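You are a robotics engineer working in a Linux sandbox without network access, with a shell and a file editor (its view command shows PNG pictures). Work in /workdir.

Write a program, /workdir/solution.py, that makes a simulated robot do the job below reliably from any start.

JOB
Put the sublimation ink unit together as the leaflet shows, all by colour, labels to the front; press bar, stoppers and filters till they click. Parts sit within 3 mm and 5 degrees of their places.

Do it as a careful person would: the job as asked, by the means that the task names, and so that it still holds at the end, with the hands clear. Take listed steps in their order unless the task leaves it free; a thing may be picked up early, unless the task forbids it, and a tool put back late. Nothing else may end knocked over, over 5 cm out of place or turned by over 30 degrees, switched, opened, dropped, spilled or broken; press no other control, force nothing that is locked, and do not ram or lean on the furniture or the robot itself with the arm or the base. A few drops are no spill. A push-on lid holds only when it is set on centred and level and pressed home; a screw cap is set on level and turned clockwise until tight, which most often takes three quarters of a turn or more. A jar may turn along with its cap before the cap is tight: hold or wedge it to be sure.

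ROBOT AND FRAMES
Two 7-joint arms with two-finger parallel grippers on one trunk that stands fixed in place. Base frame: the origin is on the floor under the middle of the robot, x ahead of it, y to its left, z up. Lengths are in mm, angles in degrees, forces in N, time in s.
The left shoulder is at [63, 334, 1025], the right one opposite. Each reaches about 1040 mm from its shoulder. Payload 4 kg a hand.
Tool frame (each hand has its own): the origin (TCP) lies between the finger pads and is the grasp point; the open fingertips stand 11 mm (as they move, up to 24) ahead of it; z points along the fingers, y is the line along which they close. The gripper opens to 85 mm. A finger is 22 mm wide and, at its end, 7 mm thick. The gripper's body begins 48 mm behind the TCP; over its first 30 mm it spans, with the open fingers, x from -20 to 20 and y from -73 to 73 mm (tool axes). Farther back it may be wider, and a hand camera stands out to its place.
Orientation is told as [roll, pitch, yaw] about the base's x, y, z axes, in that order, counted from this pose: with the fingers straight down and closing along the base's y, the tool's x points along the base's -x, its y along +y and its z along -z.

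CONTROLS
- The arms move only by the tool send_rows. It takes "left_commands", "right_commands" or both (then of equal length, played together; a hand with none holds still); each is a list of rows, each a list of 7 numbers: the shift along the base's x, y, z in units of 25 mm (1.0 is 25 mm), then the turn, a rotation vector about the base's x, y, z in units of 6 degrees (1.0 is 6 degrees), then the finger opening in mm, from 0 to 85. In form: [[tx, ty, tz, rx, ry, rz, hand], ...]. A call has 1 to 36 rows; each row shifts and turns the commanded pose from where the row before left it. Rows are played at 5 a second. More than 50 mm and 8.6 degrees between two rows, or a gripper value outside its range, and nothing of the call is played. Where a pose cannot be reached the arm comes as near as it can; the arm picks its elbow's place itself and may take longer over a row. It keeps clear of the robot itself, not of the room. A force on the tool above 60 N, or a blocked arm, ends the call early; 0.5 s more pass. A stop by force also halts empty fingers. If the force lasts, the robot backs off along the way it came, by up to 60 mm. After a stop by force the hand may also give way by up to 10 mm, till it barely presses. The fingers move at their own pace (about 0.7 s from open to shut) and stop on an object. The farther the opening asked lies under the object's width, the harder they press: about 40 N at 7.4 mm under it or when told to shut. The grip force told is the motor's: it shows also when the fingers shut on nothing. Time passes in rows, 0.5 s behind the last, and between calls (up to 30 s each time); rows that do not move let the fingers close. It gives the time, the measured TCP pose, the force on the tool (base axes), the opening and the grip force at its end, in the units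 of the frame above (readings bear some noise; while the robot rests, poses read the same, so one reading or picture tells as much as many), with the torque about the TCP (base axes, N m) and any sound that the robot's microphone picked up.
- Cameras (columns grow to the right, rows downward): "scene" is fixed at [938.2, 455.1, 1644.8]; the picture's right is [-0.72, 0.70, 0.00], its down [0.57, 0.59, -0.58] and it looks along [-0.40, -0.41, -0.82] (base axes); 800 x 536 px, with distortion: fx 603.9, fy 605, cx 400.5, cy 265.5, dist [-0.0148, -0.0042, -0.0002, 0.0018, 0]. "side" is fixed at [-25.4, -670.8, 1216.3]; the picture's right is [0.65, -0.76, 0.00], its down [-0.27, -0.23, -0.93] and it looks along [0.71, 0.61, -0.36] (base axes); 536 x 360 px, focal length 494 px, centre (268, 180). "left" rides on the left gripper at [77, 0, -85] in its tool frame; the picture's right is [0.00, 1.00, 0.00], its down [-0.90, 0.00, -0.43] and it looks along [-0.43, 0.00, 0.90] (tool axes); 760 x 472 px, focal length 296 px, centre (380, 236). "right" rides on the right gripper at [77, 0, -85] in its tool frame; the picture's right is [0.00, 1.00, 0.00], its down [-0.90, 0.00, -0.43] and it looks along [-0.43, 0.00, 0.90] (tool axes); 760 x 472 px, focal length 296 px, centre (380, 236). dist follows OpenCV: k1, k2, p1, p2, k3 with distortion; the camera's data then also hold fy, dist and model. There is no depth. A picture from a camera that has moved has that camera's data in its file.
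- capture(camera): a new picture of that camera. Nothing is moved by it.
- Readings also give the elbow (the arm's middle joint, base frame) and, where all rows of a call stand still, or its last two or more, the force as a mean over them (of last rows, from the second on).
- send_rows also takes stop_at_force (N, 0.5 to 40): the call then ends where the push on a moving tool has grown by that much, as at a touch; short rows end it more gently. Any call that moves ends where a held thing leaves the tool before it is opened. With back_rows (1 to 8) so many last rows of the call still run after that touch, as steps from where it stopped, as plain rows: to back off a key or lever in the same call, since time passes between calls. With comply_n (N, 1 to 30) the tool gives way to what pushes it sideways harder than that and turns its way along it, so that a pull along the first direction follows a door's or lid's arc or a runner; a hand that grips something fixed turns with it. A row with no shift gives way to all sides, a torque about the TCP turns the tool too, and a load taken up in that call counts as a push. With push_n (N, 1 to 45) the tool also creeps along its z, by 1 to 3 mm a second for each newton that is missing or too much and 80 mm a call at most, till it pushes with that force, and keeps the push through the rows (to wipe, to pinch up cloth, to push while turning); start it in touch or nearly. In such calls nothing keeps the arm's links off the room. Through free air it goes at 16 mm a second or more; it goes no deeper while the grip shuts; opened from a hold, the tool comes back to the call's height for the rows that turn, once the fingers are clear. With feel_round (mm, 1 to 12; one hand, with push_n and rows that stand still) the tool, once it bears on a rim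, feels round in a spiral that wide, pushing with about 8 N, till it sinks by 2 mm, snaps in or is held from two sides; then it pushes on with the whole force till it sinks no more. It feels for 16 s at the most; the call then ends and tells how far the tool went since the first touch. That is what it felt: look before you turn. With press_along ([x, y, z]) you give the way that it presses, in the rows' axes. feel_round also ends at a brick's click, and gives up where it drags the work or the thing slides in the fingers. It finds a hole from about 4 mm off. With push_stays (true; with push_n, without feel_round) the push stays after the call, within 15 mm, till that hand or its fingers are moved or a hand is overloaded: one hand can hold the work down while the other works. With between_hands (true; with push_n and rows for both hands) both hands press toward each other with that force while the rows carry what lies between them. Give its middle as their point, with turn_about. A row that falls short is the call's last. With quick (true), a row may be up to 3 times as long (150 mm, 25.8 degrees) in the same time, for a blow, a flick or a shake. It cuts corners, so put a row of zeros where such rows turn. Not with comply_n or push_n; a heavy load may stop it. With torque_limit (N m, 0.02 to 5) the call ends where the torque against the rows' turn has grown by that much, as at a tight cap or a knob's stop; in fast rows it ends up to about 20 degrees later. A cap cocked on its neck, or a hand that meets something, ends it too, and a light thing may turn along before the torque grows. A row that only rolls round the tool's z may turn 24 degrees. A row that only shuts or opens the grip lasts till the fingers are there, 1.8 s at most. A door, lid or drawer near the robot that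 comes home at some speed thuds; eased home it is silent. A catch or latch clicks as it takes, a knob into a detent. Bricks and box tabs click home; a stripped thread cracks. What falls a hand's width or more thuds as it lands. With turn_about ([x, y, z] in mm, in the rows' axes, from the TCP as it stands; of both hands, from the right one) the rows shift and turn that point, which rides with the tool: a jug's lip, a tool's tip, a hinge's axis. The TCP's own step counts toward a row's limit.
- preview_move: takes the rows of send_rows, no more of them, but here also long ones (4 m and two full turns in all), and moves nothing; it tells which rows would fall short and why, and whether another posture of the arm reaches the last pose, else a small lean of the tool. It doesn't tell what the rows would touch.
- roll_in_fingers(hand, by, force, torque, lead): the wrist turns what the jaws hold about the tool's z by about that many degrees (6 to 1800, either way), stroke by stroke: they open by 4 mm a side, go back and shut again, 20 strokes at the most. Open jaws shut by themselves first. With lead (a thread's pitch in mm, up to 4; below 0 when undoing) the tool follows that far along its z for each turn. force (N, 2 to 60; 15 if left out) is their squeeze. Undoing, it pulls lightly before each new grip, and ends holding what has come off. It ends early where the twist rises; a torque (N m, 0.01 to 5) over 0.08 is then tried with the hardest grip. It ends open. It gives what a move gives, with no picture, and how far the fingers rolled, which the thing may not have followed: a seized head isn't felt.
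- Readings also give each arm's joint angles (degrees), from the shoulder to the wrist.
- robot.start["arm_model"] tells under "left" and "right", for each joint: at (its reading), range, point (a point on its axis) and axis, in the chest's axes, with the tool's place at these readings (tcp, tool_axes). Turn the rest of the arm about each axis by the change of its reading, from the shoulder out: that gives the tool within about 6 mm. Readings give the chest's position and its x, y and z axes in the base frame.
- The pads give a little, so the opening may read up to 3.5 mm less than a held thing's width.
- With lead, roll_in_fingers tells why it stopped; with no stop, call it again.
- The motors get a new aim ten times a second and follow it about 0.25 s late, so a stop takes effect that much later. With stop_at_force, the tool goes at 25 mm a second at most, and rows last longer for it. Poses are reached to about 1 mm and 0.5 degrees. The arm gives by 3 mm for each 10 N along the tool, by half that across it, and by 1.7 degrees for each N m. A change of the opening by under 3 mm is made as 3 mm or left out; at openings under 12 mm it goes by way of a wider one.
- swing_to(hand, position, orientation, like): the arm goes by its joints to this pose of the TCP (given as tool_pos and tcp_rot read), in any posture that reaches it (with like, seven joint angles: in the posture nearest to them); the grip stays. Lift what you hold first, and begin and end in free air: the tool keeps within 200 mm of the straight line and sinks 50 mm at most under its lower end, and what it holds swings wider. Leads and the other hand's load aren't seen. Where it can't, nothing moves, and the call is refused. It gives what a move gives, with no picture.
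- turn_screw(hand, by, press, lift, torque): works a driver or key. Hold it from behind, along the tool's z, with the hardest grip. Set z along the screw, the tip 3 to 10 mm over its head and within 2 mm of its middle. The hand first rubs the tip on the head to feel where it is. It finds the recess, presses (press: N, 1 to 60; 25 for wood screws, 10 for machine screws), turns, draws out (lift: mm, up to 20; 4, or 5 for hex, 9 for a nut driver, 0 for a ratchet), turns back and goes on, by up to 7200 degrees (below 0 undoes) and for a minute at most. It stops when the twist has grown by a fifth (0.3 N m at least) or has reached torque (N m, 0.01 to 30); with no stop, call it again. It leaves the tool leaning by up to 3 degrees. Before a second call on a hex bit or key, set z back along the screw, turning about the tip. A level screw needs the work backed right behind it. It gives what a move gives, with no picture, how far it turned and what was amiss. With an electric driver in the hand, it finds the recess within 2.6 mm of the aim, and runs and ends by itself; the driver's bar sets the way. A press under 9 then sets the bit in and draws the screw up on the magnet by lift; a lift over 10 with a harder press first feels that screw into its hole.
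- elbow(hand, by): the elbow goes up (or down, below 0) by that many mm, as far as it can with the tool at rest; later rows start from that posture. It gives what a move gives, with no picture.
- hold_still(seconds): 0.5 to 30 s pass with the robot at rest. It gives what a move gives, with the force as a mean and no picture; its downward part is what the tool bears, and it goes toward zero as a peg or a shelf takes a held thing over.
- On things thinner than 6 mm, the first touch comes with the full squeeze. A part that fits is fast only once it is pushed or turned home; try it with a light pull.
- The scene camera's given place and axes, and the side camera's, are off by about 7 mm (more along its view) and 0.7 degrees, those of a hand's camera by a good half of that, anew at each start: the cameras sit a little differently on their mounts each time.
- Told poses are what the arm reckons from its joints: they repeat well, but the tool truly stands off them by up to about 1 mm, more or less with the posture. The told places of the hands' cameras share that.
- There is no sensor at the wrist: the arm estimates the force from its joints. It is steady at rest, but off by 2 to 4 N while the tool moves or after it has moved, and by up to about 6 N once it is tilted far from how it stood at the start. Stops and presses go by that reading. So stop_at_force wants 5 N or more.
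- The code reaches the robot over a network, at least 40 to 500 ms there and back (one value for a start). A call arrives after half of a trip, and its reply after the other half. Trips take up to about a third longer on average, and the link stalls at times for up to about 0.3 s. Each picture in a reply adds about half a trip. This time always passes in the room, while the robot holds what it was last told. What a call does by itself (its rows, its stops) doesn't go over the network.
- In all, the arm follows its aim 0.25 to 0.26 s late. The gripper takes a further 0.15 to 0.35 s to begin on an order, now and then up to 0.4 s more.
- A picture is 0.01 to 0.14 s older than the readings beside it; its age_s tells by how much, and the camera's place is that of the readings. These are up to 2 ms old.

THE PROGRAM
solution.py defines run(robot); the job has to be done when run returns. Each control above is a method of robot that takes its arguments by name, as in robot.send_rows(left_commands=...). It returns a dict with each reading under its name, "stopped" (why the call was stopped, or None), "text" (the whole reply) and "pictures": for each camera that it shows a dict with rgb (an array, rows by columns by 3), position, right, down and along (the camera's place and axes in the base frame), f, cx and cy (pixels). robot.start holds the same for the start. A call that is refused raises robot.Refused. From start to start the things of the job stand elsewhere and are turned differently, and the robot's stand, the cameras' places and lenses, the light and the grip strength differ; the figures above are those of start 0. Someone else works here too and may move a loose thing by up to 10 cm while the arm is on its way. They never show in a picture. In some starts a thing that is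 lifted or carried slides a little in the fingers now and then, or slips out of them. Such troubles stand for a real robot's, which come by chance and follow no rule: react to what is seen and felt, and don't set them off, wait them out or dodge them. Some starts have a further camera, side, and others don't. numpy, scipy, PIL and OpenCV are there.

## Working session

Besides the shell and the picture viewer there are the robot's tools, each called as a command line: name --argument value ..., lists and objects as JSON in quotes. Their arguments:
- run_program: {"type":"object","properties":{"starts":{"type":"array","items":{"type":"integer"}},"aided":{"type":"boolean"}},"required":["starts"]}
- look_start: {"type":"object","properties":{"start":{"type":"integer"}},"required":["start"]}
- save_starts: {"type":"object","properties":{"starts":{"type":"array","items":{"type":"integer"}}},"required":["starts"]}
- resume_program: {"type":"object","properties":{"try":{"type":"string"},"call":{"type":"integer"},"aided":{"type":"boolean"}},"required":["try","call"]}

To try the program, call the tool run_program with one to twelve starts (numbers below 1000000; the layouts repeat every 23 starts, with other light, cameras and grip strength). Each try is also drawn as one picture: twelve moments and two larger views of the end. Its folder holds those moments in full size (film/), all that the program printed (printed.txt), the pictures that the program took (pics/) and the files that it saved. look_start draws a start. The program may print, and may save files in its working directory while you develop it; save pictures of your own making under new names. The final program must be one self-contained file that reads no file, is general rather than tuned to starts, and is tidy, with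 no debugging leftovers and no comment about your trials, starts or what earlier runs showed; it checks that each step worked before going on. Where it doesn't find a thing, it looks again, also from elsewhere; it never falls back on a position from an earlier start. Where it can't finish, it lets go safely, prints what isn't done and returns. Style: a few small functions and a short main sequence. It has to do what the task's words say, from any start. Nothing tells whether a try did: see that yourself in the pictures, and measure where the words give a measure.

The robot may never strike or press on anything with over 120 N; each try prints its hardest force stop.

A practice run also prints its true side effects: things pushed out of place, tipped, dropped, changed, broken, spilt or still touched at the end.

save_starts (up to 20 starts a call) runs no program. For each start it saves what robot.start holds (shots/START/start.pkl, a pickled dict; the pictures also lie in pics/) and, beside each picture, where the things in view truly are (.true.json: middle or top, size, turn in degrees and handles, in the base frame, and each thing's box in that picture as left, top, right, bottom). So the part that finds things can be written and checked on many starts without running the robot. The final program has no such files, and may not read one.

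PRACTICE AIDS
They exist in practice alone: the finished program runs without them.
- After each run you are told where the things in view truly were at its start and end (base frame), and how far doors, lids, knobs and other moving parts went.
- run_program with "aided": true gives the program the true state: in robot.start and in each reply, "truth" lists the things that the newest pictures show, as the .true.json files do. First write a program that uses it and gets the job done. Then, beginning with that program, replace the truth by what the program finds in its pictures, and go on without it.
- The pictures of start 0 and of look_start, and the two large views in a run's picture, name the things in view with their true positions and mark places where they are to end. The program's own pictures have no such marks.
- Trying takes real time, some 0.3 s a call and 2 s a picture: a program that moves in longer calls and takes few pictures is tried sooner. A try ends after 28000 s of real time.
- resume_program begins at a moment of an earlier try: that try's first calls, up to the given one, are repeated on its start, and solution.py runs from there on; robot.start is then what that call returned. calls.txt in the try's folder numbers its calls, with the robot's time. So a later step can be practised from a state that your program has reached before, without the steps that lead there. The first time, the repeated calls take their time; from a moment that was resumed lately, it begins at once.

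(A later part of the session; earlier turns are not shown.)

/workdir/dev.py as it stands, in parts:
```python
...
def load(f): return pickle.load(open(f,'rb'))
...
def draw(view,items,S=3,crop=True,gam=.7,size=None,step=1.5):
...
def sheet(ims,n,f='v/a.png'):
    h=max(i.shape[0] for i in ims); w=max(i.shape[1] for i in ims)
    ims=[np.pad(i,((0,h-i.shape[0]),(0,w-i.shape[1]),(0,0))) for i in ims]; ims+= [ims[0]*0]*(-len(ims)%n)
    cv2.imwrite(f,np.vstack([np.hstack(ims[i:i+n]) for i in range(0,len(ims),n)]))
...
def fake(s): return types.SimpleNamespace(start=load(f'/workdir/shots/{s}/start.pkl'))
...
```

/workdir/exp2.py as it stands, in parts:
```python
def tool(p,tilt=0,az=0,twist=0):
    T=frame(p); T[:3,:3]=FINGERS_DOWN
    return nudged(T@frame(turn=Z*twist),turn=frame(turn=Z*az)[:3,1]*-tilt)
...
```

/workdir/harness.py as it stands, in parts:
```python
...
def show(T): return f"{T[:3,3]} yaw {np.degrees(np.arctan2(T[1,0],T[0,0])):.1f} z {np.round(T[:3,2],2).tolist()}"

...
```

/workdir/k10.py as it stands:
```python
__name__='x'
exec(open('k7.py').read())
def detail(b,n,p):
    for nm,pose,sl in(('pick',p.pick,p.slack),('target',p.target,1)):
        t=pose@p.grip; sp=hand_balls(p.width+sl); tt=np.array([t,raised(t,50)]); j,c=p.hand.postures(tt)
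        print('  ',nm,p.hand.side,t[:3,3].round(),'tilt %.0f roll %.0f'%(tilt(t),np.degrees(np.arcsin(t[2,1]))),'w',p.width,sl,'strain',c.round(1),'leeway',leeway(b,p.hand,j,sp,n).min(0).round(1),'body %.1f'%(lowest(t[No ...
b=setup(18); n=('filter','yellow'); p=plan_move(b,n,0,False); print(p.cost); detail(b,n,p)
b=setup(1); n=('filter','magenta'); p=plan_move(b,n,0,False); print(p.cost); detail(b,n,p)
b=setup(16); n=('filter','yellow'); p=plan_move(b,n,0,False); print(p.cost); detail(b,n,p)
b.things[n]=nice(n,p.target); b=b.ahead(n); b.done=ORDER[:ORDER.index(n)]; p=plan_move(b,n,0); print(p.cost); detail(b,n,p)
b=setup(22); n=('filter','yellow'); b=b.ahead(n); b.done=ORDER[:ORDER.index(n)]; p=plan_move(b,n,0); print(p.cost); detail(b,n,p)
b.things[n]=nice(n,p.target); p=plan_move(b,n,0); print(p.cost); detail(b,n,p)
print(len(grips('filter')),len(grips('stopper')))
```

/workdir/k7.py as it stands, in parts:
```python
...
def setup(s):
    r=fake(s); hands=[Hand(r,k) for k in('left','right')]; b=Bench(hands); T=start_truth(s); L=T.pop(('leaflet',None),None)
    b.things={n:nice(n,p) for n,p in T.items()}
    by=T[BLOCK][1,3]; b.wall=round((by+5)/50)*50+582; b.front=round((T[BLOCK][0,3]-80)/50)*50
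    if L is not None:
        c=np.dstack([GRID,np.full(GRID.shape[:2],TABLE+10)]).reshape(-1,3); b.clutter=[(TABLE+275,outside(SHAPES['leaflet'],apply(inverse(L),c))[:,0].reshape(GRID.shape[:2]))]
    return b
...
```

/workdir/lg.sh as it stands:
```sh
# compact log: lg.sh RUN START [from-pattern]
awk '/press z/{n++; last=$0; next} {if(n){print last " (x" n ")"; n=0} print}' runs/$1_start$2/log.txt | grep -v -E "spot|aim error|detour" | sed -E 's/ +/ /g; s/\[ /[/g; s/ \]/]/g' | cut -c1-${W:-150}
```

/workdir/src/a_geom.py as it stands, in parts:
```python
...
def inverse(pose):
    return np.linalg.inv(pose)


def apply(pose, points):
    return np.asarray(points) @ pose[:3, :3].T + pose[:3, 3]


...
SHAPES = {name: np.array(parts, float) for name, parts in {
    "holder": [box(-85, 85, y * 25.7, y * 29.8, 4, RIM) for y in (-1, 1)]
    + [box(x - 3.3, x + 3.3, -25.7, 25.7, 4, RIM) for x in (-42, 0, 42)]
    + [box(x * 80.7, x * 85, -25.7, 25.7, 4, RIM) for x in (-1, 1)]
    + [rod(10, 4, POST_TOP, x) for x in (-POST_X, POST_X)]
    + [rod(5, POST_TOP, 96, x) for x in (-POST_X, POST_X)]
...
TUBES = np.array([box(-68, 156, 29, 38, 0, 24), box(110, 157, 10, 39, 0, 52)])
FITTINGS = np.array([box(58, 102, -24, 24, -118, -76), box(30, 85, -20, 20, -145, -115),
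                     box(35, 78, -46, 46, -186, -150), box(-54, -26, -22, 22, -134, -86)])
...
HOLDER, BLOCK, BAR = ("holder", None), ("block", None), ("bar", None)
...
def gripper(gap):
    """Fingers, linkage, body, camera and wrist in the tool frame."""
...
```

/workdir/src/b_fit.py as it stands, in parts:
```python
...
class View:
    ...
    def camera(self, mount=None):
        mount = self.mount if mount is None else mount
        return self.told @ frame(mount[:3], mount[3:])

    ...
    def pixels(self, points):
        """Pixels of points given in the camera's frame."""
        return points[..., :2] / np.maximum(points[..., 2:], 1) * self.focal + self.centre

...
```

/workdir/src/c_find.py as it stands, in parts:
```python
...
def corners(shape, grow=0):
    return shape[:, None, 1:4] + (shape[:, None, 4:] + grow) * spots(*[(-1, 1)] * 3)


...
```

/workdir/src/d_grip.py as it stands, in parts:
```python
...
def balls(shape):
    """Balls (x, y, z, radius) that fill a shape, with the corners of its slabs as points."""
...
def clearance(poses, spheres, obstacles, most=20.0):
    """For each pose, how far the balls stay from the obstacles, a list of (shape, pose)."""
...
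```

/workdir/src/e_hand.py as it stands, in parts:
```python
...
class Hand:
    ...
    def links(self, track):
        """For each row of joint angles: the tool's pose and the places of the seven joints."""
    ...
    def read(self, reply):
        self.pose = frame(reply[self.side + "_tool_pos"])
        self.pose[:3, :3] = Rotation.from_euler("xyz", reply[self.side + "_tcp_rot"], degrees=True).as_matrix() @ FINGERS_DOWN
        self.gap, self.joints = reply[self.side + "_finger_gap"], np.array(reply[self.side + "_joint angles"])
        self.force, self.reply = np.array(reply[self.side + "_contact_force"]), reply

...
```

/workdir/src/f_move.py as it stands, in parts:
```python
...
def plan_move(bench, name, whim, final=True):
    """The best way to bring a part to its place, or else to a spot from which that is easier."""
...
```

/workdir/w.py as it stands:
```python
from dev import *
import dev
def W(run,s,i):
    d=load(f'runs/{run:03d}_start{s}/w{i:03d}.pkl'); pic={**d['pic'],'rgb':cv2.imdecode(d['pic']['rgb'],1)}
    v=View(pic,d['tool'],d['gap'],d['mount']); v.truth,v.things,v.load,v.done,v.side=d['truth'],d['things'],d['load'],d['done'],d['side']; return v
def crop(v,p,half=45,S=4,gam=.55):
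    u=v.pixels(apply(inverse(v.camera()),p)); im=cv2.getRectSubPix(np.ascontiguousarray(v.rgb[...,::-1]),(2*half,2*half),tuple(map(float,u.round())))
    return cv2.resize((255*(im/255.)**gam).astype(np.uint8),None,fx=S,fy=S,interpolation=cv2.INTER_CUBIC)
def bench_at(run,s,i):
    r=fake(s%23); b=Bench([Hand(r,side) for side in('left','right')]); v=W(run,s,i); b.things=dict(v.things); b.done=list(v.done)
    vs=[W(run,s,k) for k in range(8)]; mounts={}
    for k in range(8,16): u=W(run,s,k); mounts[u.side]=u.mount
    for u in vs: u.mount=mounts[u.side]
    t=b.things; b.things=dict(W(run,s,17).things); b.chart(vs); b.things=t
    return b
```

```bash
cd /workdir; export OMP_NUM_THREADS=1 OPENBLAS_NUM_THREADS=1; grep -E "^w(47|48|49|50) " runs/018_start69/moves.txt | sed -E 's/ +/ /g; s/ q \[.*\]//' | cut -c1-170; python - <<'EOF'
from w import *
ims=[]
for i in (47,48,49,50):
    v=W(18,69,i); items=[(SHAPES['bar'],v.tool@v.load[1])] if v.load else [(SHAPES['bar'],v.things[BAR])]
    ims.append(draw(v,items,S=1))
sheet(ims,2)
EOF
```

```text
w47 l t 414.5 p [447.9 296.7 938.5] aim-p [ 0.6 0.2 -0.2] F [-0.5 -1. -1. ] gap 33.8 ff 0.0 
w47 l t 416.9 p [511.8 275. 937.9] aim-p [-0.3 -0. 0.5] F [-0.6 -0.5 -0.6] gap 33.8 ff 0.0 
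w47 l t 419.3 p [542.8 228.8 944.2] aim-p [0.2 0.7 0.4] F [-1.6 0.8 -0.8] gap 33.8 ff 0.1 
w47 l t 421.3 p [542.8 230.4 834.7] aim-p [ 0.4 0.2 -0.1] F [-0.9 -1.5 0. ] gap 33.8 ff 0.1 
w48 l t 422.8 p [543. 230. 813.7] aim-p [0.6 0.6 0.3] F [-1.2 0.3 -0.8] gap 33.8 ff 0.1 
w48 l t 424.7 p [543.7 230.1 784.7] aim-p [-0.1 0.5 -0.7] F [-0.7 0.4 1.2] gap 33.8 ff 0.0 
w48 l t 427.1 p [544.3 230. 785.5] aim-p [-0.7 0.6 -1.5] F [-1.3 -0.5 3.7] gap 22.0 ff 32.4 
w48 l t 428.4 p [543.1 230.3 834.5] aim-p [ 0.5 0.3 -0.5] F [-0.2 -0.4 -1.2] gap 22.0 ff 23.7 
w48 l t 430.2 p [543.2 230.5 944.5] aim-p [ 0.4 0.1 -0.5] F [-0.9 1.2 -1.7] gap 22.0 ff 32.3 
w48 l t 433.4 p [687.9 156.1 934.7] aim-p [ 0.2 0.1 -0.5] F [-1.1 -1.3 -0.4] gap 22.0 ff 31.7 
w48 l t 436.2 p [ 806.4 127.2 1000.4] aim-p [0.5 0.1 0.3] F [-0.8 -0.9 0.2] gap 22.0 ff 32.3 
w48 l t 438.9 p [ 863.6 160. 1109.5] aim-p [ 0.3 -0. 0.3] F [-0.3 -1.4 0.1] gap 22.0 ff 32.0 
w48 l t 441.3 p [ 782. 167.1 1006.3] aim-p [0.3 0.4 0.6] F [ 0.2 -0.8 0.8] gap 22.0 ff 32.0 
w48 l t 443.8 p [671. 181.5 970.7] aim-p [0.5 0.5 0.3] F [ 0.7 -1.6 -1. ] gap 22.0 ff 32.5 
w48 l t 445.1 p [672.1 182.9 920.8] aim-p [-0.2 0.1 0.1] F [ 0.4 -1. 1.7] gap 22.0 ff 31.8 
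w49 l t 447.2 p [671.8 183.2 892.3] aim-p [0.2 0.4 0.3] F [ 0.1 -2.5 0.3] gap 22.0 ff 32.2 
w50 l t 449.2 p [673.2 182.1 883.9] aim-p [0.5 0.5 0.2] F [-0.3 -1.5 0.1] gap 22.0 ff 31.7 
w50 l t 450.5 p [674.4 182.6 873.2] aim-p [-0.7 -0. -2.1] F [ 0.1 -1.5 4.4] gap 22.0 ff 31.9 
w50 l t 451.7 p [674.1 183. 868.5] aim-p [-0.4 -0.4 0.1] F [ 1.1 -2. 1.4] gap 22.0 ff 32.2 
w50 l t 452.7 p [674.1 183. 868.4] aim-p [0. 0. 0.1] F [ 1.2 -1.9 1.5] gap 22.0 ff 32.3 
w50 l t 453.7 p [674.1 182.9 868.4] aim-p [0. 0.1 0. ] F [ 1.3 -1.8 1.7] gap 22.0 ff 31.8 
w50 l t 455.1 p [673.7 182.8 868.1] aim-p [0.4 0.2 0.3] F [ 1. -1.5 0.1] gap 26.6 ff 0.0 
w50 l t 456.4 p [673.8 182.9 918. ] aim-p [0.3 0.1 0.4] F [ 0.6 -2.7 0.3] gap 26.6 ff 0.1 
```

View /workdir/v/a.png

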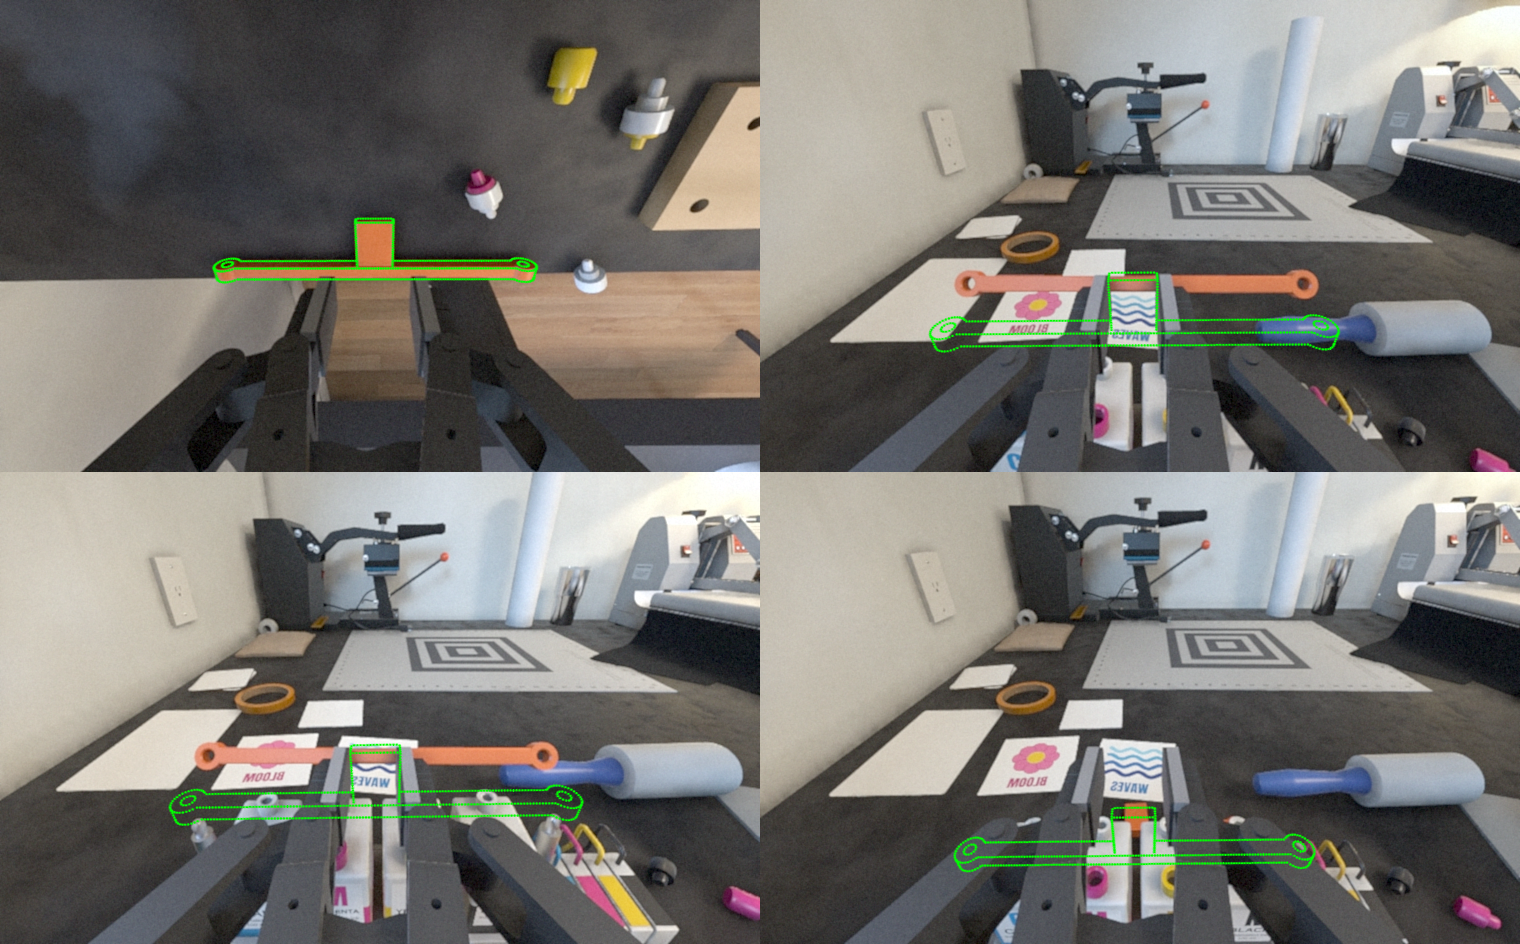

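```bash
cd /workdir; grep -E "^w(105) " runs/018_start70/moves.txt | sed -E 's/ +/ /g; s/ q \[.*\]//' | cut -c1-250 | head -14; for r in runs/01[5-8]*; do grep -H " hold " $r/log.txt; done | python -c "
import sys,re,collections,numpy as np
D=collections.defaultdict(list)
for l in sys.stdin:
    m=re.search(r'runs/(\d+)_start(\d+).*w(\d+) hold (.*?) \| (\S+) err \[(.*?)\] (\S+) moved \[(.*?)\] (\S+)',l)
    if not m or int(m[1])<17: continue
    k=m[4].split(); k=k[-1]+('_k' if k[0]=='black' else '')
    D[k].append((float(m[5]),np.linalg.norm(np.array(m[6].split(),float)),float(m[7]),np.linalg.norm(np.array(m[8].split(),float)),m[1],m[2],m[3]))
for k,v in D.items():
    a=np.array([x[:4] for x in v]); print(k,len(v),'score',np.percentile(a[:,0],[0,10,50,100]).round(2),'err',np.percentile(a[:,1],[50,90,100]).round(1),'ang',np.percentile(a[:,2],[50,90,100]).round(1),'moved',np.percentile(a[:,3],[50,90,100]).round(1),[x[4:] for x in sorted(v)[:2]])
"; grep -h "gap" runs/01[78]*/moves.txt | python -c "
import sys,re
for l in sys.stdin:
    m=re.search(r'gap (\S+) ff (\S+)',l)
    if 2<float(m[2])<28 and float(m[1])>1: print(l[:22],m[0])
" | head -20
```

```text
w105 r t 1111.3 p [ 662.3 -153.3 817. ] aim-p [ 0.2 -0. -0.2] F [ 0.9 -0.2 1.3] gap 26.4 ff 0.0 
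w105 r t 1113.3 p [ 662.5 -153.5 787. ] aim-p [-0. 0.2 -0.2] F [2.3 0. 1.9] gap 26.0 ff 0.0 
w105 r t 1115.0 p [ 662.5 -153.4 787. ] aim-p [-0. 0.1 -0.2] F [2.3 0. 1.8] gap 13.9 ff 23.4 
w105 r t 1116.4 p [ 662.6 -152.7 836.5] aim-p [-0.1 -0.6 0.3] F [0.3 0.7 1.2] gap 13.9 ff 23.4 
w105 r t 1118.2 p [ 661.6 -153.6 947.2] aim-p [ 0.9 0.3 -0.4] F [1.9 0.4 1.2] gap 13.9 ff 23.1 
w105 r t 1120.0 p [686.4 -70.8 932.2] aim-p [0. 0. 0.] F [1.2 0.1 2.5] gap 4.4 ff 0.2 {'stopped': 'stopped (right hand): the held thing left the tool; the commanded pose is now the measured one', 'heard': 'thud', 'stopped (right hand)': 'the held thi
w105 r t 1121.0 p [686.6 -73.1 932.2] aim-p [-0.2 2.3 0. ] F [1.1 1. 2.3] gap 4.4 ff 0.1 
w105 r t 1122.5 p [686.6 -73.2 932.2] aim-p [-0.2 2.4 0. ] F [1.2 0.9 2.4] gap 10.4 ff 0.1 
w105 r t 1123.5 p [686.1 -73.3 941.8] aim-p [0.3 2.5 0.4] F [1.5 1. 0.8] gap 10.4 ff 0.1 
w105 r t 1125.4 p [686.2 -73.2 941.9] aim-p [0.2 2.4 0.3] F [1.5 1. 1.3] gap 84.8 ff 0.1 
w105 r t 1128.3 p [647.8 19.8 973. ] aim-p [-0.1 0.3 -0.8] F [ 2. -0.4 0.5] gap 84.8 ff 0.0 
w105 r t 1130.8 p [ 570.2 -222.8 930.9] aim-p [ 0.6 -0.3 -0. ] F [2. 0.1 2. ] gap 84.8 ff 0.0 
w105 r t 1132.5 p [ 571.4 -224.3 841. ] aim-p [-0.1 -0. 0. ] F [2.2 0.5 1.4] gap 84.8 ff 0.1 
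tank 48 score [0.63 0.68 0.72 0.83] err [1.8 2.6 4.8] ang [0.4 0.7 1.1] moved [1.  2.2 3.1] [('018', '87', '55'), ('018', '69', '35')]
tank_k 24 score [0.57 0.58 0.68 0.79] err [1.7 2.2 2.7] ang [0.6 1.6 2.1] moved [1.  2.7 5.7] [('018', '87', '100'), ('018', '87', '116')]
bar 17 score [0.21 0.5  0.74 0.76] err [ 1.5  8.7 16.9] ang [ 0.6 23.9 57.7] moved [1.4 2.1 4.7] [('018', '69', '49'), ('018', '69', '48')]
stopper 36 score [0.3  0.34 0.46 0.73] err [1.8 2.4 2.5] ang [1.1 5.4 7. ] moved [1.1 2.2 3.2] [('017', '47', '60'), ('017', '53', '62')]
stopper_k 8 score [0.38 0.38 0.44 0.58] err [2.  2.6 2.7] ang [2.  5.2 5.5] moved [0.8 2.6 2.6] [('017', '53', '73'), ('018', '87', '180')]
filter 16 score [0.35 0.38 0.48 0.59] err [1.3 2.3 2.9] ang [1.1 1.8 2.2] moved [0.6 2.2 2.5] [('018', '87', '200'), ('018', '87', '216')]
filter_k 4 score [0.41 0.42 0.48 0.64] err [1.5 1.8 1.9] ang [0.4 0.5 0.5] moved [0.5 1.3 1.5] [('018', '72', '153'), ('018', '72', '154')]
w54 l t 468.3 p [574.  gap 14.0 ff 27.1
w54 l t 469.6 p [574.6 gap 14.0 ff 27.5
w54 l t 471.3 p [573.7 gap 14.0 ff 27.6
w54 l t 473.4 p [665.8 gap 14.0 ff 27.7
w54 l t 474.4 p [666.6 gap 14.0 ff 27.5
w72 r t 688.1 p [ 672. gap 13.6 ff 27.2
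w72 r t 690.1 p [ 672. gap 13.6 ff 27.2
w72 r t 691.6 p [ 672. gap 13.6 ff 26.3
w72 r t 696.7 p [642.1 gap 13.6 ff 26.9
w72 r t 701.0 p [579.3 gap 13.6 ff 27.1
w72 r t 702.8 p [580.2 gap 13.6 ff 26.9
w72 r t 704.4 p [580.5 gap 13.6 ff 26.9
w72 r t 705.2 p [580.5 gap 13.6 ff 26.0
w73 l t 732.7 p [578.1 gap 13.6 ff 27.1
w73 l t 734.1 p [578.2 gap 13.6 ff 27.1
w73 l t 735.6 p [578.  gap 13.6 ff 26.6
w73 l t 738.6 p [650.3 gap 13.6 ff 26.6
w73 l t 741.3 p [ 703. gap 13.6 ff 27.0
w73 l t 744.3 p [ 718. gap 13.6 ff 26.7
w73 l t 747.0 p [653.2 gap 13.6 ff 26.6Traceback (most recent call last):
  File "<string>", line 5, in <module>
    if 2<float(m[2])<28 and float(m[1])>1: print(l[:22],m[0])
                                           ~~~~~^^^^^^^^^^^^^
BrokenPipeError: [Errno 32] Broken pipe
```

```bash
cd /workdir; W=130 sh lg.sh 018 72 | grep -E -B2 "TROUBLE|REFUSED" | grep -v "^--" | head -40;  echo; W=130 sh lg.sh 018 87 | grep -E -B1 "TROUBLE|REFUSED" | grep -v "^--" | head -40
```

```text
magenta tank plan left cost 8.7 50 12 lean 27 tilt 27 [612. 88. 760.] t 263
 w26 sighting magenta tank | 0.72 err [-0.4 -0.1 -1.3] 0.5 moved [0.5 0.4 -1.3] 0.3
TROUBLE magenta tank no way to take it to its place was found
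 w61 hold magenta stopper | 0.44 err [0.3 0.5 -0.9] 1.9 moved [-0.7 -1. 1.9] 0.2
 w61 sighting magenta tank | 0.75 err [0. 1.6 -1.] 0.0 moved [0.8 1.7 -1.] 1.2
TROUBLE magenta stopper the arm fell short
 w75 hold magenta stopper | 0.45 err [-0.1 0.4 -0.2] 1.7 moved [-0.1 -0.4 0.8] 0.1
 w75 sighting magenta tank | 0.75 err [0.2 1.6 -1.1] 0.1 moved [0.7 1.9 -1.1] 1.4
TROUBLE magenta stopper the arm fell short
magenta filter plan right cost 5.6 17 12 lean 90 tilt 90 final t 1354
 w115 sighting magenta filter | 0.62 err [2.2 2.1 0.8] 0.6 moved [1.6 1.4 0.3] 0.1
 REFUSED it found no way there; nothing moved [22.6 63.6 -1.1 20.9 -6.3 88.8 137.2] [28.8 62.2 -0.8 35.7 -20.7 49.5 67.1]
 REFUSED it found no way there; nothing moved [22.6 63.6 -1.1 20.9 -6.3 88.8 137.2] [25.6 59.9 -0.8 36.3 -16.7 53.9 70.2]
 REFUSED it found no way there; nothing moved [22.6 63.6 -1.1 20.9 -6.3 88.8 137.2] [28.9 56. -0.8 29.7 -19.5 53.5 86.8]
TROUBLE magenta filter there is no free way
black filter plan left cost 3.3 17 12 lean 90 tilt 90 final t 1739
 w148 sighting black filter | 0.02 err [-26.5 -82.7 1.] 112.3 moved [-2.7 -1.8 0.5] 1.8
TROUBLE black filter the black filter is not where it was

 w18 inspect yellow filter | 0.54 err [-0.4 0.1 0.5] 0.3
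TROUBLE yellow filter no way to take it to its place was found
 w21 inspect yellow filter | 0.50 err [-0.6 0.1 0.5] 0.3
TROUBLE yellow filter no way to take it to its place was found
 w69 sighting holder | 0.00 err [-0.8 0.1 0.] 0.1 moved [0. 0. 0.] 0.0
TROUBLE black tank the holder is not where it was
 w85 sighting holder | 0.00 err [-0.8 0.5 0.] 0.0 moved [0. 0. 0.] 0.0
TROUBLE black tank the holder is not where it was
 w101 sighting holder | 0.00 err [-0.7 -0.5 0.] 0.0 moved [0. 0. 0.] 0.0
TROUBLE black tank the holder is not where it was
 w117 sighting holder | 0.00 err [-0.5 -0.3 0.] 0.3 moved [0. 0. 0.] 0.0
TROUBLE black tank the holder is not where it was
 w151 sighting yellow stopper | 0.62 err [-1.9 0.2 -0.3] 0.2 moved [-1.9 0.1 -0.3] 0.5
 REFUSED it found no way there; nothing moved [13.6 70.6 -1.3 17.5 1.2 91.8 110.1] [22.5 64.5 -1. 33.3 -18.5 51.2 49.2]
 REFUSED it found no way there; nothing moved [13.6 70.6 -1.3 17.5 1.2 91.8 110.1] [25.3 64. -1. 32.2 -6.9 50.2 50.6]
 REFUSED it found no way there; nothing moved [13.6 70.6 -1.3 17.5 1.2 91.8 110.1] [19.8 64.6 -1. 32.6 -7.8 48.2 44.9]
TROUBLE yellow stopper there is no free way
 w185 sighting magenta filter | 0.64 err [0.2 -0.2 0.] 0.0 moved [0.4 -0.4 0.] 0.0
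 REFUSED it found no way there; nothing moved [34. 66.1 1.4 16.6 -20.6 92.4 -105.4] [30.4 56.5 0.7 36.6 -2.1 78. 10.9]
 REFUSED it found no way there; nothing moved [34. 66.1 1.4 16.6 -20.6 92.4 -105.4] [27.4 54.1 0.7 35. 2.6 74. 13.9]
 REFUSED it found no way there; nothing moved [34. 66.1 1.4 16.6 -20.6 92.4 -105.4] [24.8 59. 1. 24.5 -17.7 70.3 -36.7]
TROUBLE magenta filter there is no free way
```

```bash
cd /workdir; export OMP_NUM_THREADS=1 OPENBLAS_NUM_THREADS=1; W=130 sh lg.sh 018 87 | grep -E "black tank plan"; grep -E "^w(62) " runs/018_start72/moves.txt | sed -E 's/ +/ /g' | cut -c1-200 | head -3;  grep -E "^w(61) " runs/018_start72/moves.txt | sed -E 's/ +/ /g' | cut -c1-200 | tail -3; W=130 sh lg.sh 018 72 | grep -E "magenta (tank|stopper) plan"; python - <<'EOF'
from w import *
ims=[]
for r,s,i in ((18,87,68),(18,87,69)):
    v=W(r,s,i); items=[(SHAPES['holder'],v.things[HOLDER])]
    ims.append(draw(v,items,S=1))
sheet(ims,2)
EOF
```

```text
black tank plan left cost 2.8 50 12 lean 20 tilt 20 final t 614
black tank plan left cost 0.8 50.0 0 lean 22 tilt 22 final t 718
black tank plan left cost 0.4 50.0 0 lean 22 tilt 22 [574. 260. 760.] t 832
black tank plan left cost 2.4 50 12 lean 20 tilt 20 final t 875
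black tank plan left cost 1.1 50.0 0 lean 21 tilt 21 final t 978
black tank plan left cost 0.4 50.0 0 lean 21 tilt 21 [574. 260. 760.] t 1102
black tank plan left cost 2.5 50 12 lean 20 tilt 20 final t 1144
w62 l t 681.9 p [784.8 22.3 894.9] aim-p [ 1.3 2.1 -13.8] F [-3.2 -3. 15.3] gap 14.0 ff 32.9 q [46, 85, 2, 27, 81, 83, 68] 
w62 l t 682.9 p [784.7 22.2 895.1] aim-p [ 0.1 0.1 -0.2] F [ 0.8 -2.4 2.3] gap 14.0 ff 33.0 q [46, 85, 2, 28, 81, 83, 68] 
w62 l t 684.7 p [ 784.9 22.6 1004.9] aim-p [-0.1 -0.3 0. ] F [ 0. -0.5 -0.6] gap 14.0 ff 32.7 q [46, 75, 0, 30, 82, 85, 75] 
w61 l t 680.3 p [783.9 22.2 895. ] aim-p [ 0.3 -0.5 -7.2] F [ 2.4 -0.8 7.3] gap 14.0 ff 31.6 q [46, 83, 2, 32, 82, 82, 66] 
magenta tank plan left cost 8.7 50 12 lean 27 tilt 27 [612. 88. 760.] t 263
magenta tank plan left cost 5.5 50 6 lean 50 tilt 50 final t 317
magenta stopper plan left cost 7.8 14 12 lean 80 tilt 80 final t 646
magenta stopper plan left cost 13.1 14.0 0 lean 80 tilt 80 final t 772
magenta stopper plan left cost 0.4 14.0 0 lean 81 tilt 9 [624.3 257.6 767.] t 905
magenta stopper plan left cost 12.5 14 12 lean 27 tilt 27 [609.9 -117.5 767.5] t 950
magenta stopper plan left cost 5.5 14 12 lean 27 tilt 27 final t 1002
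```

View /workdir/v/a.png

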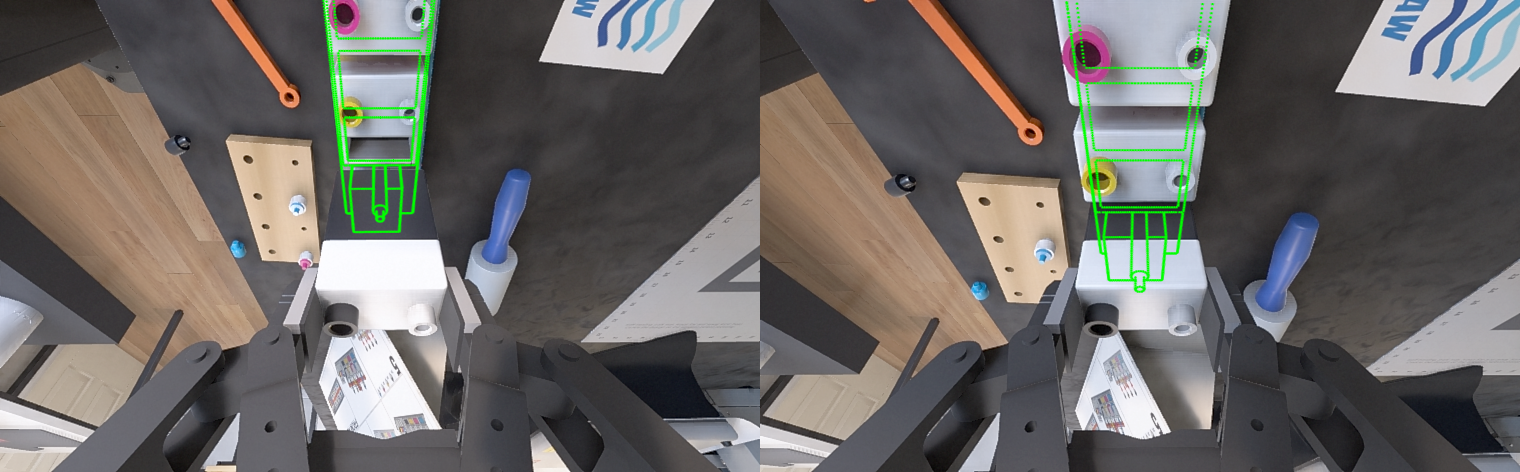

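```bash
cd /workdir; export OMP_NUM_THREADS=1 OPENBLAS_NUM_THREADS=1; ls runs/018_start72/film; python - <<'EOF'
from w import *
ims=[]
for r,s,i in ((18,72,60),(18,72,61)):
    v=W(r,s,i); items=[(SHAPES['bar'],v.things[BAR]),(SHAPES['stopper'],v.tool@v.load[1])]
    ims.append(draw(v,items,S=1)); print(v.tool.round(2))
sheet(ims,2)
sp=np.vstack([gripper(14),FITTINGS]); T=v.tool
for k,part in enumerate(sp):
    g=[(round(clearance(T[None],balls(part[None]),[(SHAPES[n[0]],p)],60)[0],1),n) for n,p in v.things.items() if n!=v.load[0]]
    if min(g)[0]<25: print(k,part.round(),min(g))
EOF
```

```text
00_0s.png
01_44s.png
02_110s.png
03_181s.png
04_284s.png
05_436s.png
06_671s.png
07_883s.png
08_1091s.png
09_1275s.png
10_1579s.png
11_1862s.png
[[ -0.1  -0.7   0.7 784.1]
 [ -0.1   0.8   0.7  23. ]
 [ -1.    0.   -0.2 915.3]
 [  0.    0.    0.    1. ]]
[[ -0.1  -0.6   0.8 783.9]
 [ -0.1   0.8   0.6  22.2]
 [ -1.   -0.   -0.1 895. ]
 [  0.    0.    0.    1. ]]
3 [  0.   0. -10.   6.  11.   4.  19.] (np.int64(23), ('bar', None))
5 [  0.   0. -14. -20.  20.   6.   6.] (np.int64(23), ('bar', None))
15 [ 0.  0. 10.  6. 11.  4. 19.] (np.int64(3), ('bar', None))
16 [ 0.  0. 17. -3.  8.  3. 13.] (np.int64(4), ('bar', None))
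```

View /workdir/v/a.png

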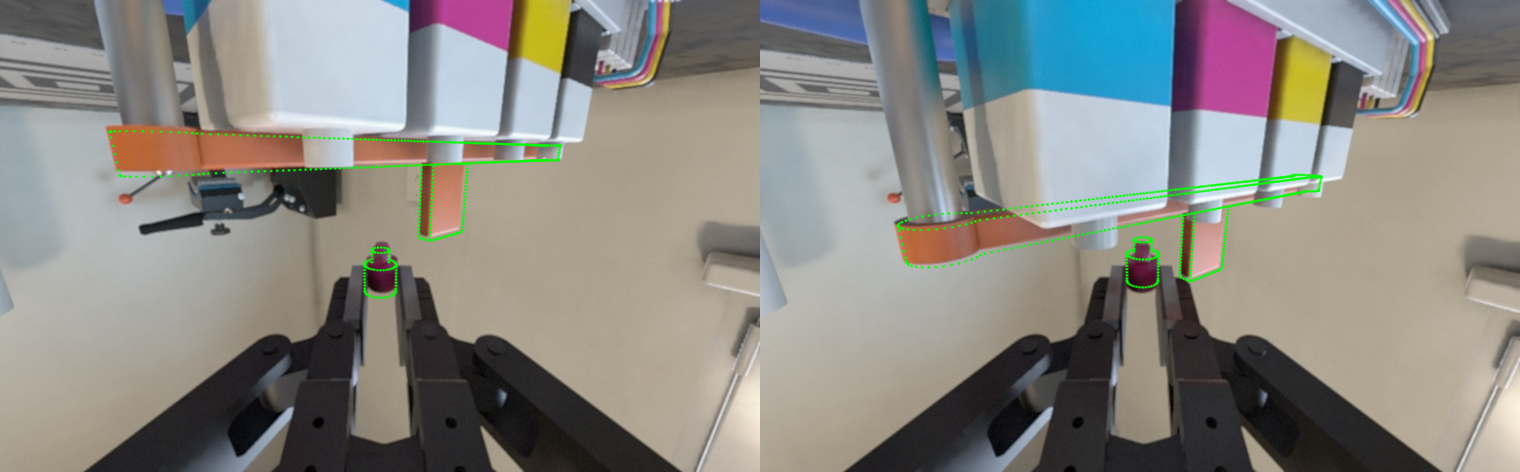

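View /workdir/runs/018_start72/film/06_671s.png

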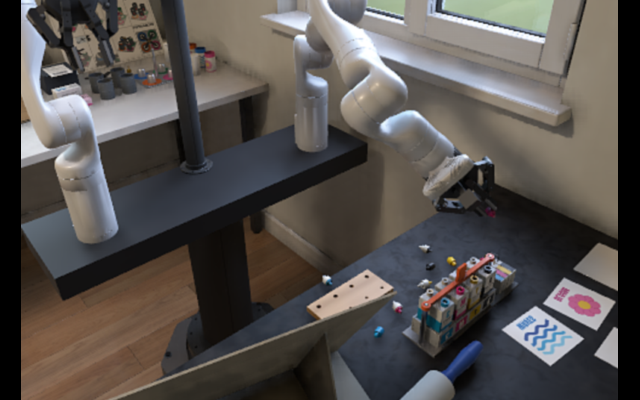

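```bash
cd /workdir; export OMP_NUM_THREADS=1 OPENBLAS_NUM_THREADS=1; grep -E "^w(60|61|62|75|76) " runs/018_start72/moves.txt | sed -E 's/ +/ /g' | cut -c1-200 | sed -n '7,14p;18,24p'; python - <<'EOF'
from w import *
r=fake(3); h=Hand(r,'left')
for q in ([46,83,2,32,82,82,66],[46,85,2,27,81,83,68]):
    t,p=h.links(np.array([q],float)); print(t[0,:3,3],np.array(p)[:,0].round())
EOF
```

```text
w60 l t 676.9 p [ 783.7 21.9 1003.8] aim-p [-0.3 0.3 0. ] F [ 1.1 -1.3 -0.2] gap 13.6 ff 30.3 q [46, 75, -1, 30, 82, 85, 76] 
w60 l t 678.5 p [784.1 23. 915.3] aim-p [ 0.1 -0.1 -1.1] F [-0.5 -3.1 -0.2] gap 13.6 ff 30.8 q [46, 82, 1, 30, 82, 83, 69] 
w61 l t 680.3 p [783.9 22.2 895. ] aim-p [ 0.3 -0.5 -7.2] F [ 2.4 -0.8 7.3] gap 14.0 ff 31.6 q [46, 83, 2, 32, 82, 82, 66] 
w62 l t 681.9 p [784.8 22.3 894.9] aim-p [ 1.3 2.1 -13.8] F [-3.2 -3. 15.3] gap 14.0 ff 32.9 q [46, 85, 2, 27, 81, 83, 68] 
w62 l t 682.9 p [784.7 22.2 895.1] aim-p [ 0.1 0.1 -0.2] F [ 0.8 -2.4 2.3] gap 14.0 ff 33.0 q [46, 85, 2, 28, 81, 83, 68] 
w62 l t 684.7 p [ 784.9 22.6 1004.9] aim-p [-0.1 -0.3 0. ] F [ 0. -0.5 -0.6] gap 14.0 ff 32.7 q [46, 75, 0, 30, 82, 85, 75] 
w62 l t 685.7 p [ 784.9 22.5 1004.9] aim-p [-0.1 -0.2 0. ] F [ 1.6 -1.1 0.3] gap 14.0 ff 32.7 q [46, 75, 0, 30, 82, 85, 75] 
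w62 l t 688.2 p [ 712.8 228.3 1142.3] aim-p [-0.5 0.2 -0.2] F [ 2.5 -1.9 -1.1] gap 14.0 ff 32.8 q [31, 41, 0, 53, 55, 84, 49] 
w62 r t 696.1 p [ 308. -324.2 1221.2] aim-p [-0.2 0.2 0. ] F [-0.9 -0.1 -0.2] gap 85.2 ff 0.0 q [3, -26, 0, 98, 1, 83, -2] 
w62 r t 698.7 p [ 523.1 -180.8 1235. ] aim-p [-0.3 0. 0.1] F [ 0.7 1.2 -0.4] gap 85.2 ff 0.1 q [21, 12, -1, 62, 6, 87, -21] 
w62 r t 701.4 p [ 618.6 73.9 1087. ] aim-p [ 0.6 -0.2 0.1] F [-0.9 1.1 1. ] gap 85.2 ff 0.0 q [41, 48, 0, 27, 11, 92, -39] 
w62 r t 702.3 p [ 619.9 72.9 1087.4] aim-p [-0.3 0. -0.3] F [-1. 0.6 0.9] gap 85.2 ff 0.1 q [40, 48, 0, 27, 11, 92, -39] 
w75 l t 813.6 p [786.6 23.2 894.9] aim-p [-1.4 -1.2 -7.7] F [0. 1.9 8.6] gap 14.0 ff 33.1 q [46, 83, 2, 33, 82, 81, 65] 
w76 l t 815.1 p [787.1 23. 894.6] aim-p [ -0.8 1.4 -13.4] F [-1.2 -1.3 11. ] gap 14.0 ff 32.9 q [46, 85, 2, 29, 82, 83, 68] 
w76 l t 816.1 p [787.1 23. 894.9] aim-p [ 0. 0. -0.3] F [ 0.3 -2.3 -0.6] gap 14.0 ff 32.8 q [46, 85, 2, 29, 82, 83, 67] 
[784.8  26.  896.4] [[  60.  330.  897.]
 [  64.  334. 1025.]
 [ 214.  188. 1050.]
 [ 354.   33. 1076.]
 [ 483. -104.  988.]
 [ 551. -172.  943.]
 [ 678.  -65.  918.]]
[787.2  22.2 895.1] [[  60.  330.  897.]
 [  64.  334. 1025.]
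 [ 214.  187. 1043.]
 [ 355.   32. 1061.]
 [ 487. -109.  983.]
 [ 556. -178.  943.]
 [ 681.  -70.  917.]]
```

```bash
cd /workdir; export OMP_NUM_THREADS=1 OPENBLAS_NUM_THREADS=1; python - <<'EOF'
from w import *
v=W(18,72,61); T=v.tool; B=v.truth[BAR]
print(show(B),show(v.things[BAR]))
g=gripper(14)
pts=corners(SHAPES['bar'][1:2]).reshape(-1,3); print(apply(inverse(T)@B,pts).round(1))
print(g[[15,16,17,18]].round(1))
p=apply(T,[0,15,0])
ims=[]
for items in ([],[(g[15:19],T),(SHAPES['bar'],B)]):
    im=draw(v,items,S=6,gam=.5); u=(v.pixels(apply(inverse(v.camera()),p))*6)
    ims.append(cv2.getRectSubPix(im,(700,700),tuple(map(float,u.round()))))
sheet(ims,2)
EOF
```

```text
[785.  57. 847.] yaw 91.0 z [0.0, 0.0, 1.0] [783.   56.9 847. ] yaw 91.2 z [0.0, 0.0, 1.0]
[[36.6 15.8 24.5]
 [ 6.9 15.6 19.9]
 [37.3 19.5 19.9]
 [ 7.6 19.4 15.3]
 [34.3 32.9 38.2]
 [ 4.7 32.7 33.6]
 [35.  36.7 33.6]
 [ 5.4 36.5 28.9]]
[[  0.    0.   10.5   5.7  11.    3.5  18.8]
 [  0.    0.   17.   -2.5   8.    3.   13. ]
 [  0.    0.   14.5 -19.5  19.5   6.5   6. ]
 [  0.    0.   28.5 -25.5  14.   10.5   7. ]]
```

View /workdir/v/a.png

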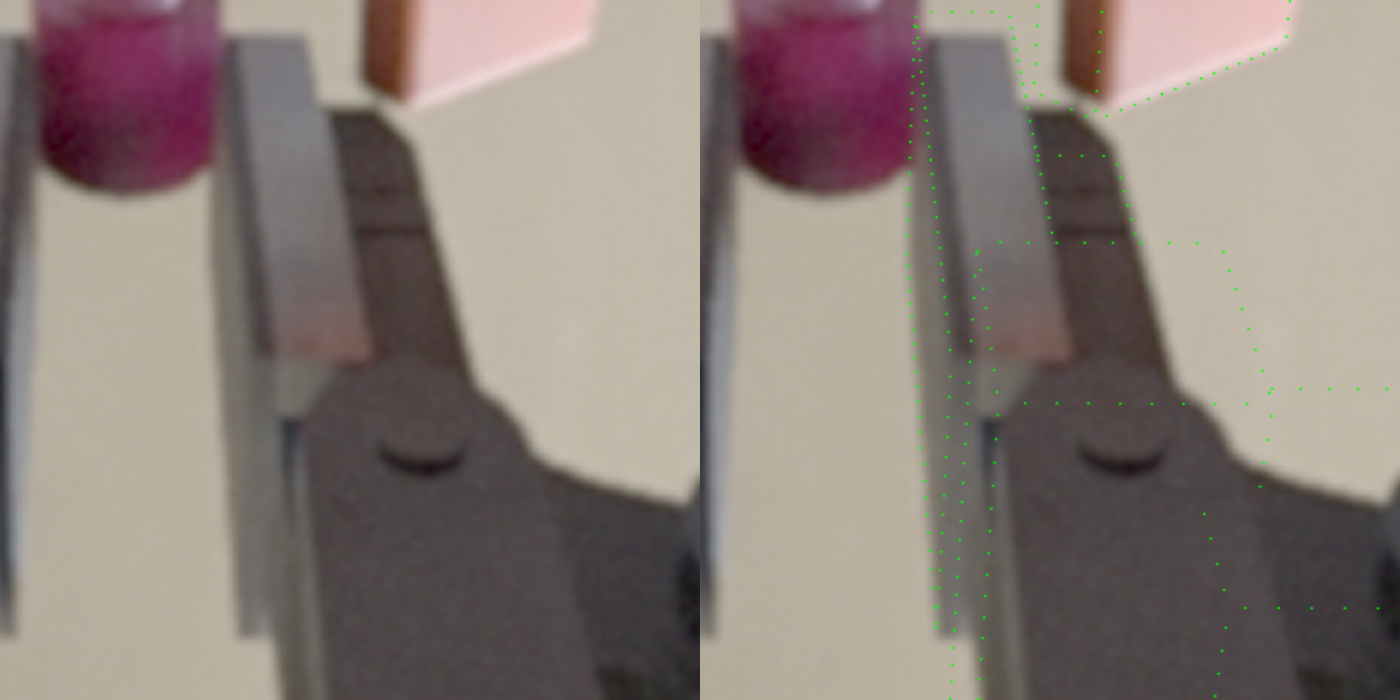

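```bash
cd /workdir; export OMP_NUM_THREADS=1 OPENBLAS_NUM_THREADS=1; grep -E "^w(116) " runs/018_start72/moves.txt | sed -E 's/ +/ /g' | cut -c1-140 | sed -n '3,10p'; echo; grep -E "^w(186) " runs/018_start87/moves.txt | sed -E 's/ +/ /g' | cut -c1-140 | sed -n '3,10p'; W=130 sh lg.sh 018 87 | grep -E "yellow filter plan"; cat > k13.py <<'EOF'
from w import *
import dev
exec(open('k10.py').read().split('b=setup(18)')[0].split("exec(open('k7.py').read())")[1])
def tilt(T): return np.degrees(np.arccos(-T[2,2]))
r0=dev.route
def rt(*a,**k):
    o=r0(*a,**k); print(int(o is not None),end=''); return o
dev.route=rt
o0=dev.options
def op(*a):
    o=o0(*a); print('options',a[-1],len(o),np.sort([p.cost for p in o])[:5].round(1)); return o
dev.options=op
for s,i,n in ((72,27,('tank','magenta')),(87,19,('filter','yellow'))):
    b=bench_at(18,s,i); print(show(b.things[n]))
    try: p=plan_move(b,n,0); print(p.cost); detail(b,n,p)
    except Trouble as e: print(e)
EOF
python k13.py
```

```text
w116 r t 1377.4 p [713.2 -11.2 787.7] aim-p [-0.1 0.3 -0.2] F [ 2.1 -0.1 -0.3] gap 16.4 ff 26.6 q [23, 68, 0, 40, -8, 66, 140] 
w116 r t 1378.8 p [713.1 -10.8 837.8] aim-p [ 0. -0.1 -0.3] F [ 1.5 0.7 -2.2] gap 16.4 ff 26.0 q [23, 65, -1, 36, -7, 72, 139] 
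w116 r t 1380.7 p [713.2 -11.2 937.3] aim-p [-0.1 0.3 0.2] F [ 2.2 0.7 -0.3] gap 16.4 ff 27.2 q [23, 64, -1, 21, -6, 89, 137] 
w116 r t 1382.5 p [713.3 -11.2 937.5] aim-p [-0.1 0. -0.2] F [ 2.2 0.7 -0.3] gap 16.4 ff 26.9 q [23, 64, -1, 21, -6, 89, 137] 
w116 r t 1383.5 p [713.3 -11.2 937.5] aim-p [-0.1 0. -0.2] F [ 2.2 0.7 -0.3] gap 16.4 ff 26.7 q [23, 64, -1, 21, -6, 89, 137] 
w116 r t 1384.6 p [713.3 -11.2 937.5] aim-p [-0.1 0. -0.2] F [ 2.2 0.7 -0.3] gap 16.4 ff 26.7 q [23, 64, -1, 21, -6, 89, 137] 
w116 r t 1389.1 p [ 572. -194. 1190.2] aim-p [-0. 0. -0.2] F [ 1.1 -0.9 -1.3] gap 16.4 ff 26.8 q [14, 19, 0, 59, -3, 86, 67] 
w116 r t 1393.5 p [ 307.8 -323.1 1221.6] aim-p [ 0.3 0.2 -0.2] F [2.5 0.9 0.7] gap 16.4 ff 26.9 q [2, -26, 0, 98, 1, 83, -2] 

w186 l t 1779.4 p [ 601.7 -156.5 804.5] aim-p [ 0.4 0.1 -0.3] F [1.3 1.6 1.6] gap 16.4 ff 28.4 q [34, 69, 1, 36, -21, 72, -98] 
w186 l t 1780.7 p [ 602. -156.5 853.7] aim-p [0.1 0.1 0.5] F [-1.4 1.1 2.8] gap 16.4 ff 28.4 q [34, 66, 1, 32, -21, 77, -100] 
w186 l t 1782.2 p [ 601.8 -156.8 944.2] aim-p [0.3 0.4 0. ] F [0.6 1.9 3. ] gap 16.4 ff 28.7 q [34, 66, 1, 17, -21, 92, -105] 
w186 l t 1783.3 p [ 602.1 -156.6 944.5] aim-p [-0.3 -0.2 -0.3] F [-0.7 0. 1.1] gap 16.4 ff 28.6 q [34, 66, 1, 16, -21, 92, -105] 
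w186 l t 1784.2 p [ 602.1 -156.6 944.7] aim-p [-0.3 -0.2 -0.5] F [-0.7 0. 1.5] gap 16.4 ff 28.7 q [34, 66, 1, 16, -21, 92, -105] 
w186 l t 1785.1 p [ 602.1 -156.6 944.7] aim-p [-0.3 -0.2 -0.5] F [-0.6 0. 1.2] gap 16.4 ff 29.1 q [34, 66, 1, 16, -21, 92, -105] 
w186 l t 1787.6 p [ 596.7 24.6 1132.1] aim-p [-0. -0.6 0.4] F [ 0.2 1.6 -0.3] gap 16.4 ff 28.3 q [24, 35, 1, 44, -13, 89, -71] 
w186 l t 1790.1 p [ 478.2 201.1 1232.5] aim-p [-0.2 -0.6 -0.7] F [0.3 1.1 0.4] gap 16.4 ff 28.4 q [13, 5, 0, 71, -6, 86, -37] 
yellow filter plan left cost 46.9 17 6 lean 100 tilt 10 [601.8 195. 768.5] t 385
yellow filter plan right cost 13.9 17 12 lean 27 tilt 27 [601. -156. 767.5] t 1925
yellow filter plan left cost 4.5 17 12 lean 20 tilt 20 final t 1986
[612.  88. 760.] yaw -121.2 z [0.0, 0.0, 1.0]
options True 4 [4.  4.6 5.5 6.1]
13.992763669384145
   pick left [606.  78. 836.] tilt 50 roll 0 w 50 12 strain [0. 0.] leeway [20.  44.  55.5] body 76.0
   target left [787.  50. 843.] tilt 50 roll 0 w 50 1 strain [1.1 1.5] leeway [ 7.7 29.8 61.5] body 89.3
[737.3 -23.4 768.5] yaw -17.3 z [0.95, -0.3, 0.0]
options True 0 []
options False 0 []
no way to take it to its place was found
```

```bash
cd /workdir; export OMP_NUM_THREADS=1 OPENBLAS_NUM_THREADS=1; python - <<'EOF'
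from w import *
import glob
C=[]
for r,s in ((18,87),(18,72),(18,70),(18,69)):
    for f in sorted(glob.glob(f'runs/0{r}_start{s}/w*.pkl'))[18::1]:
        d=load(f); H=d['truth'].get(HOLDER)
        if H is None: continue
        pic=d['pic']; cam=np.eye(4); cam[:3]=np.array([pic[k] for k in('right','down','along','position')]).T
        e=(inverse(H)@cam)[:3,3]; q=apply(inverse(cam)@H,[135,30,30]); 
        if q[2]>20 and abs(q[0]/q[2])<1.1 and -.7<q[1]/q[2]<.1: C.append((r,s,int(f[-7:-4]),e))
def best(dirn):
    dirn=np.array(dirn,float); dirn/=np.linalg.norm(dirn)
    return max(C,key=lambda c:((c[3]-[135,30,30])@dirn)/np.linalg.norm(c[3]-[135,30,30])-np.linalg.norm(c[3]-[135,30,30])/1000)
ims=[]
for dirn in ([1,0,.2],[0,0,1],[0,1,.6],[1,.3,1],[-1,.1,.5],[-.4,.1,1]):
    r,s,i,e=best(dirn); v=W(r,s,i); H=v.things[HOLDER]; print(s,i,e.round())
    S=int(np.linalg.norm(e-[135,30,30])/35)+1
    im=draw(v,[(TUBES,H)],S=S,gam=.6,step=2); u=(v.pixels(apply(inverse(v.camera())@H,[130,25,30]))*S)
    ims.append(cv2.getRectSubPix(im,(560,500),tuple(map(float,u.round()))))
sheet(ims,3)
EOF
```

```text
72 152 [252.  63. 159.]
87 151 [166.  17. 162.]
72 19 [ 89. 284. 193.]
72 152 [252.  63. 159.]
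72 60 [-95.  75.  91.]
72 114 [ 61.  58. 191.]
```

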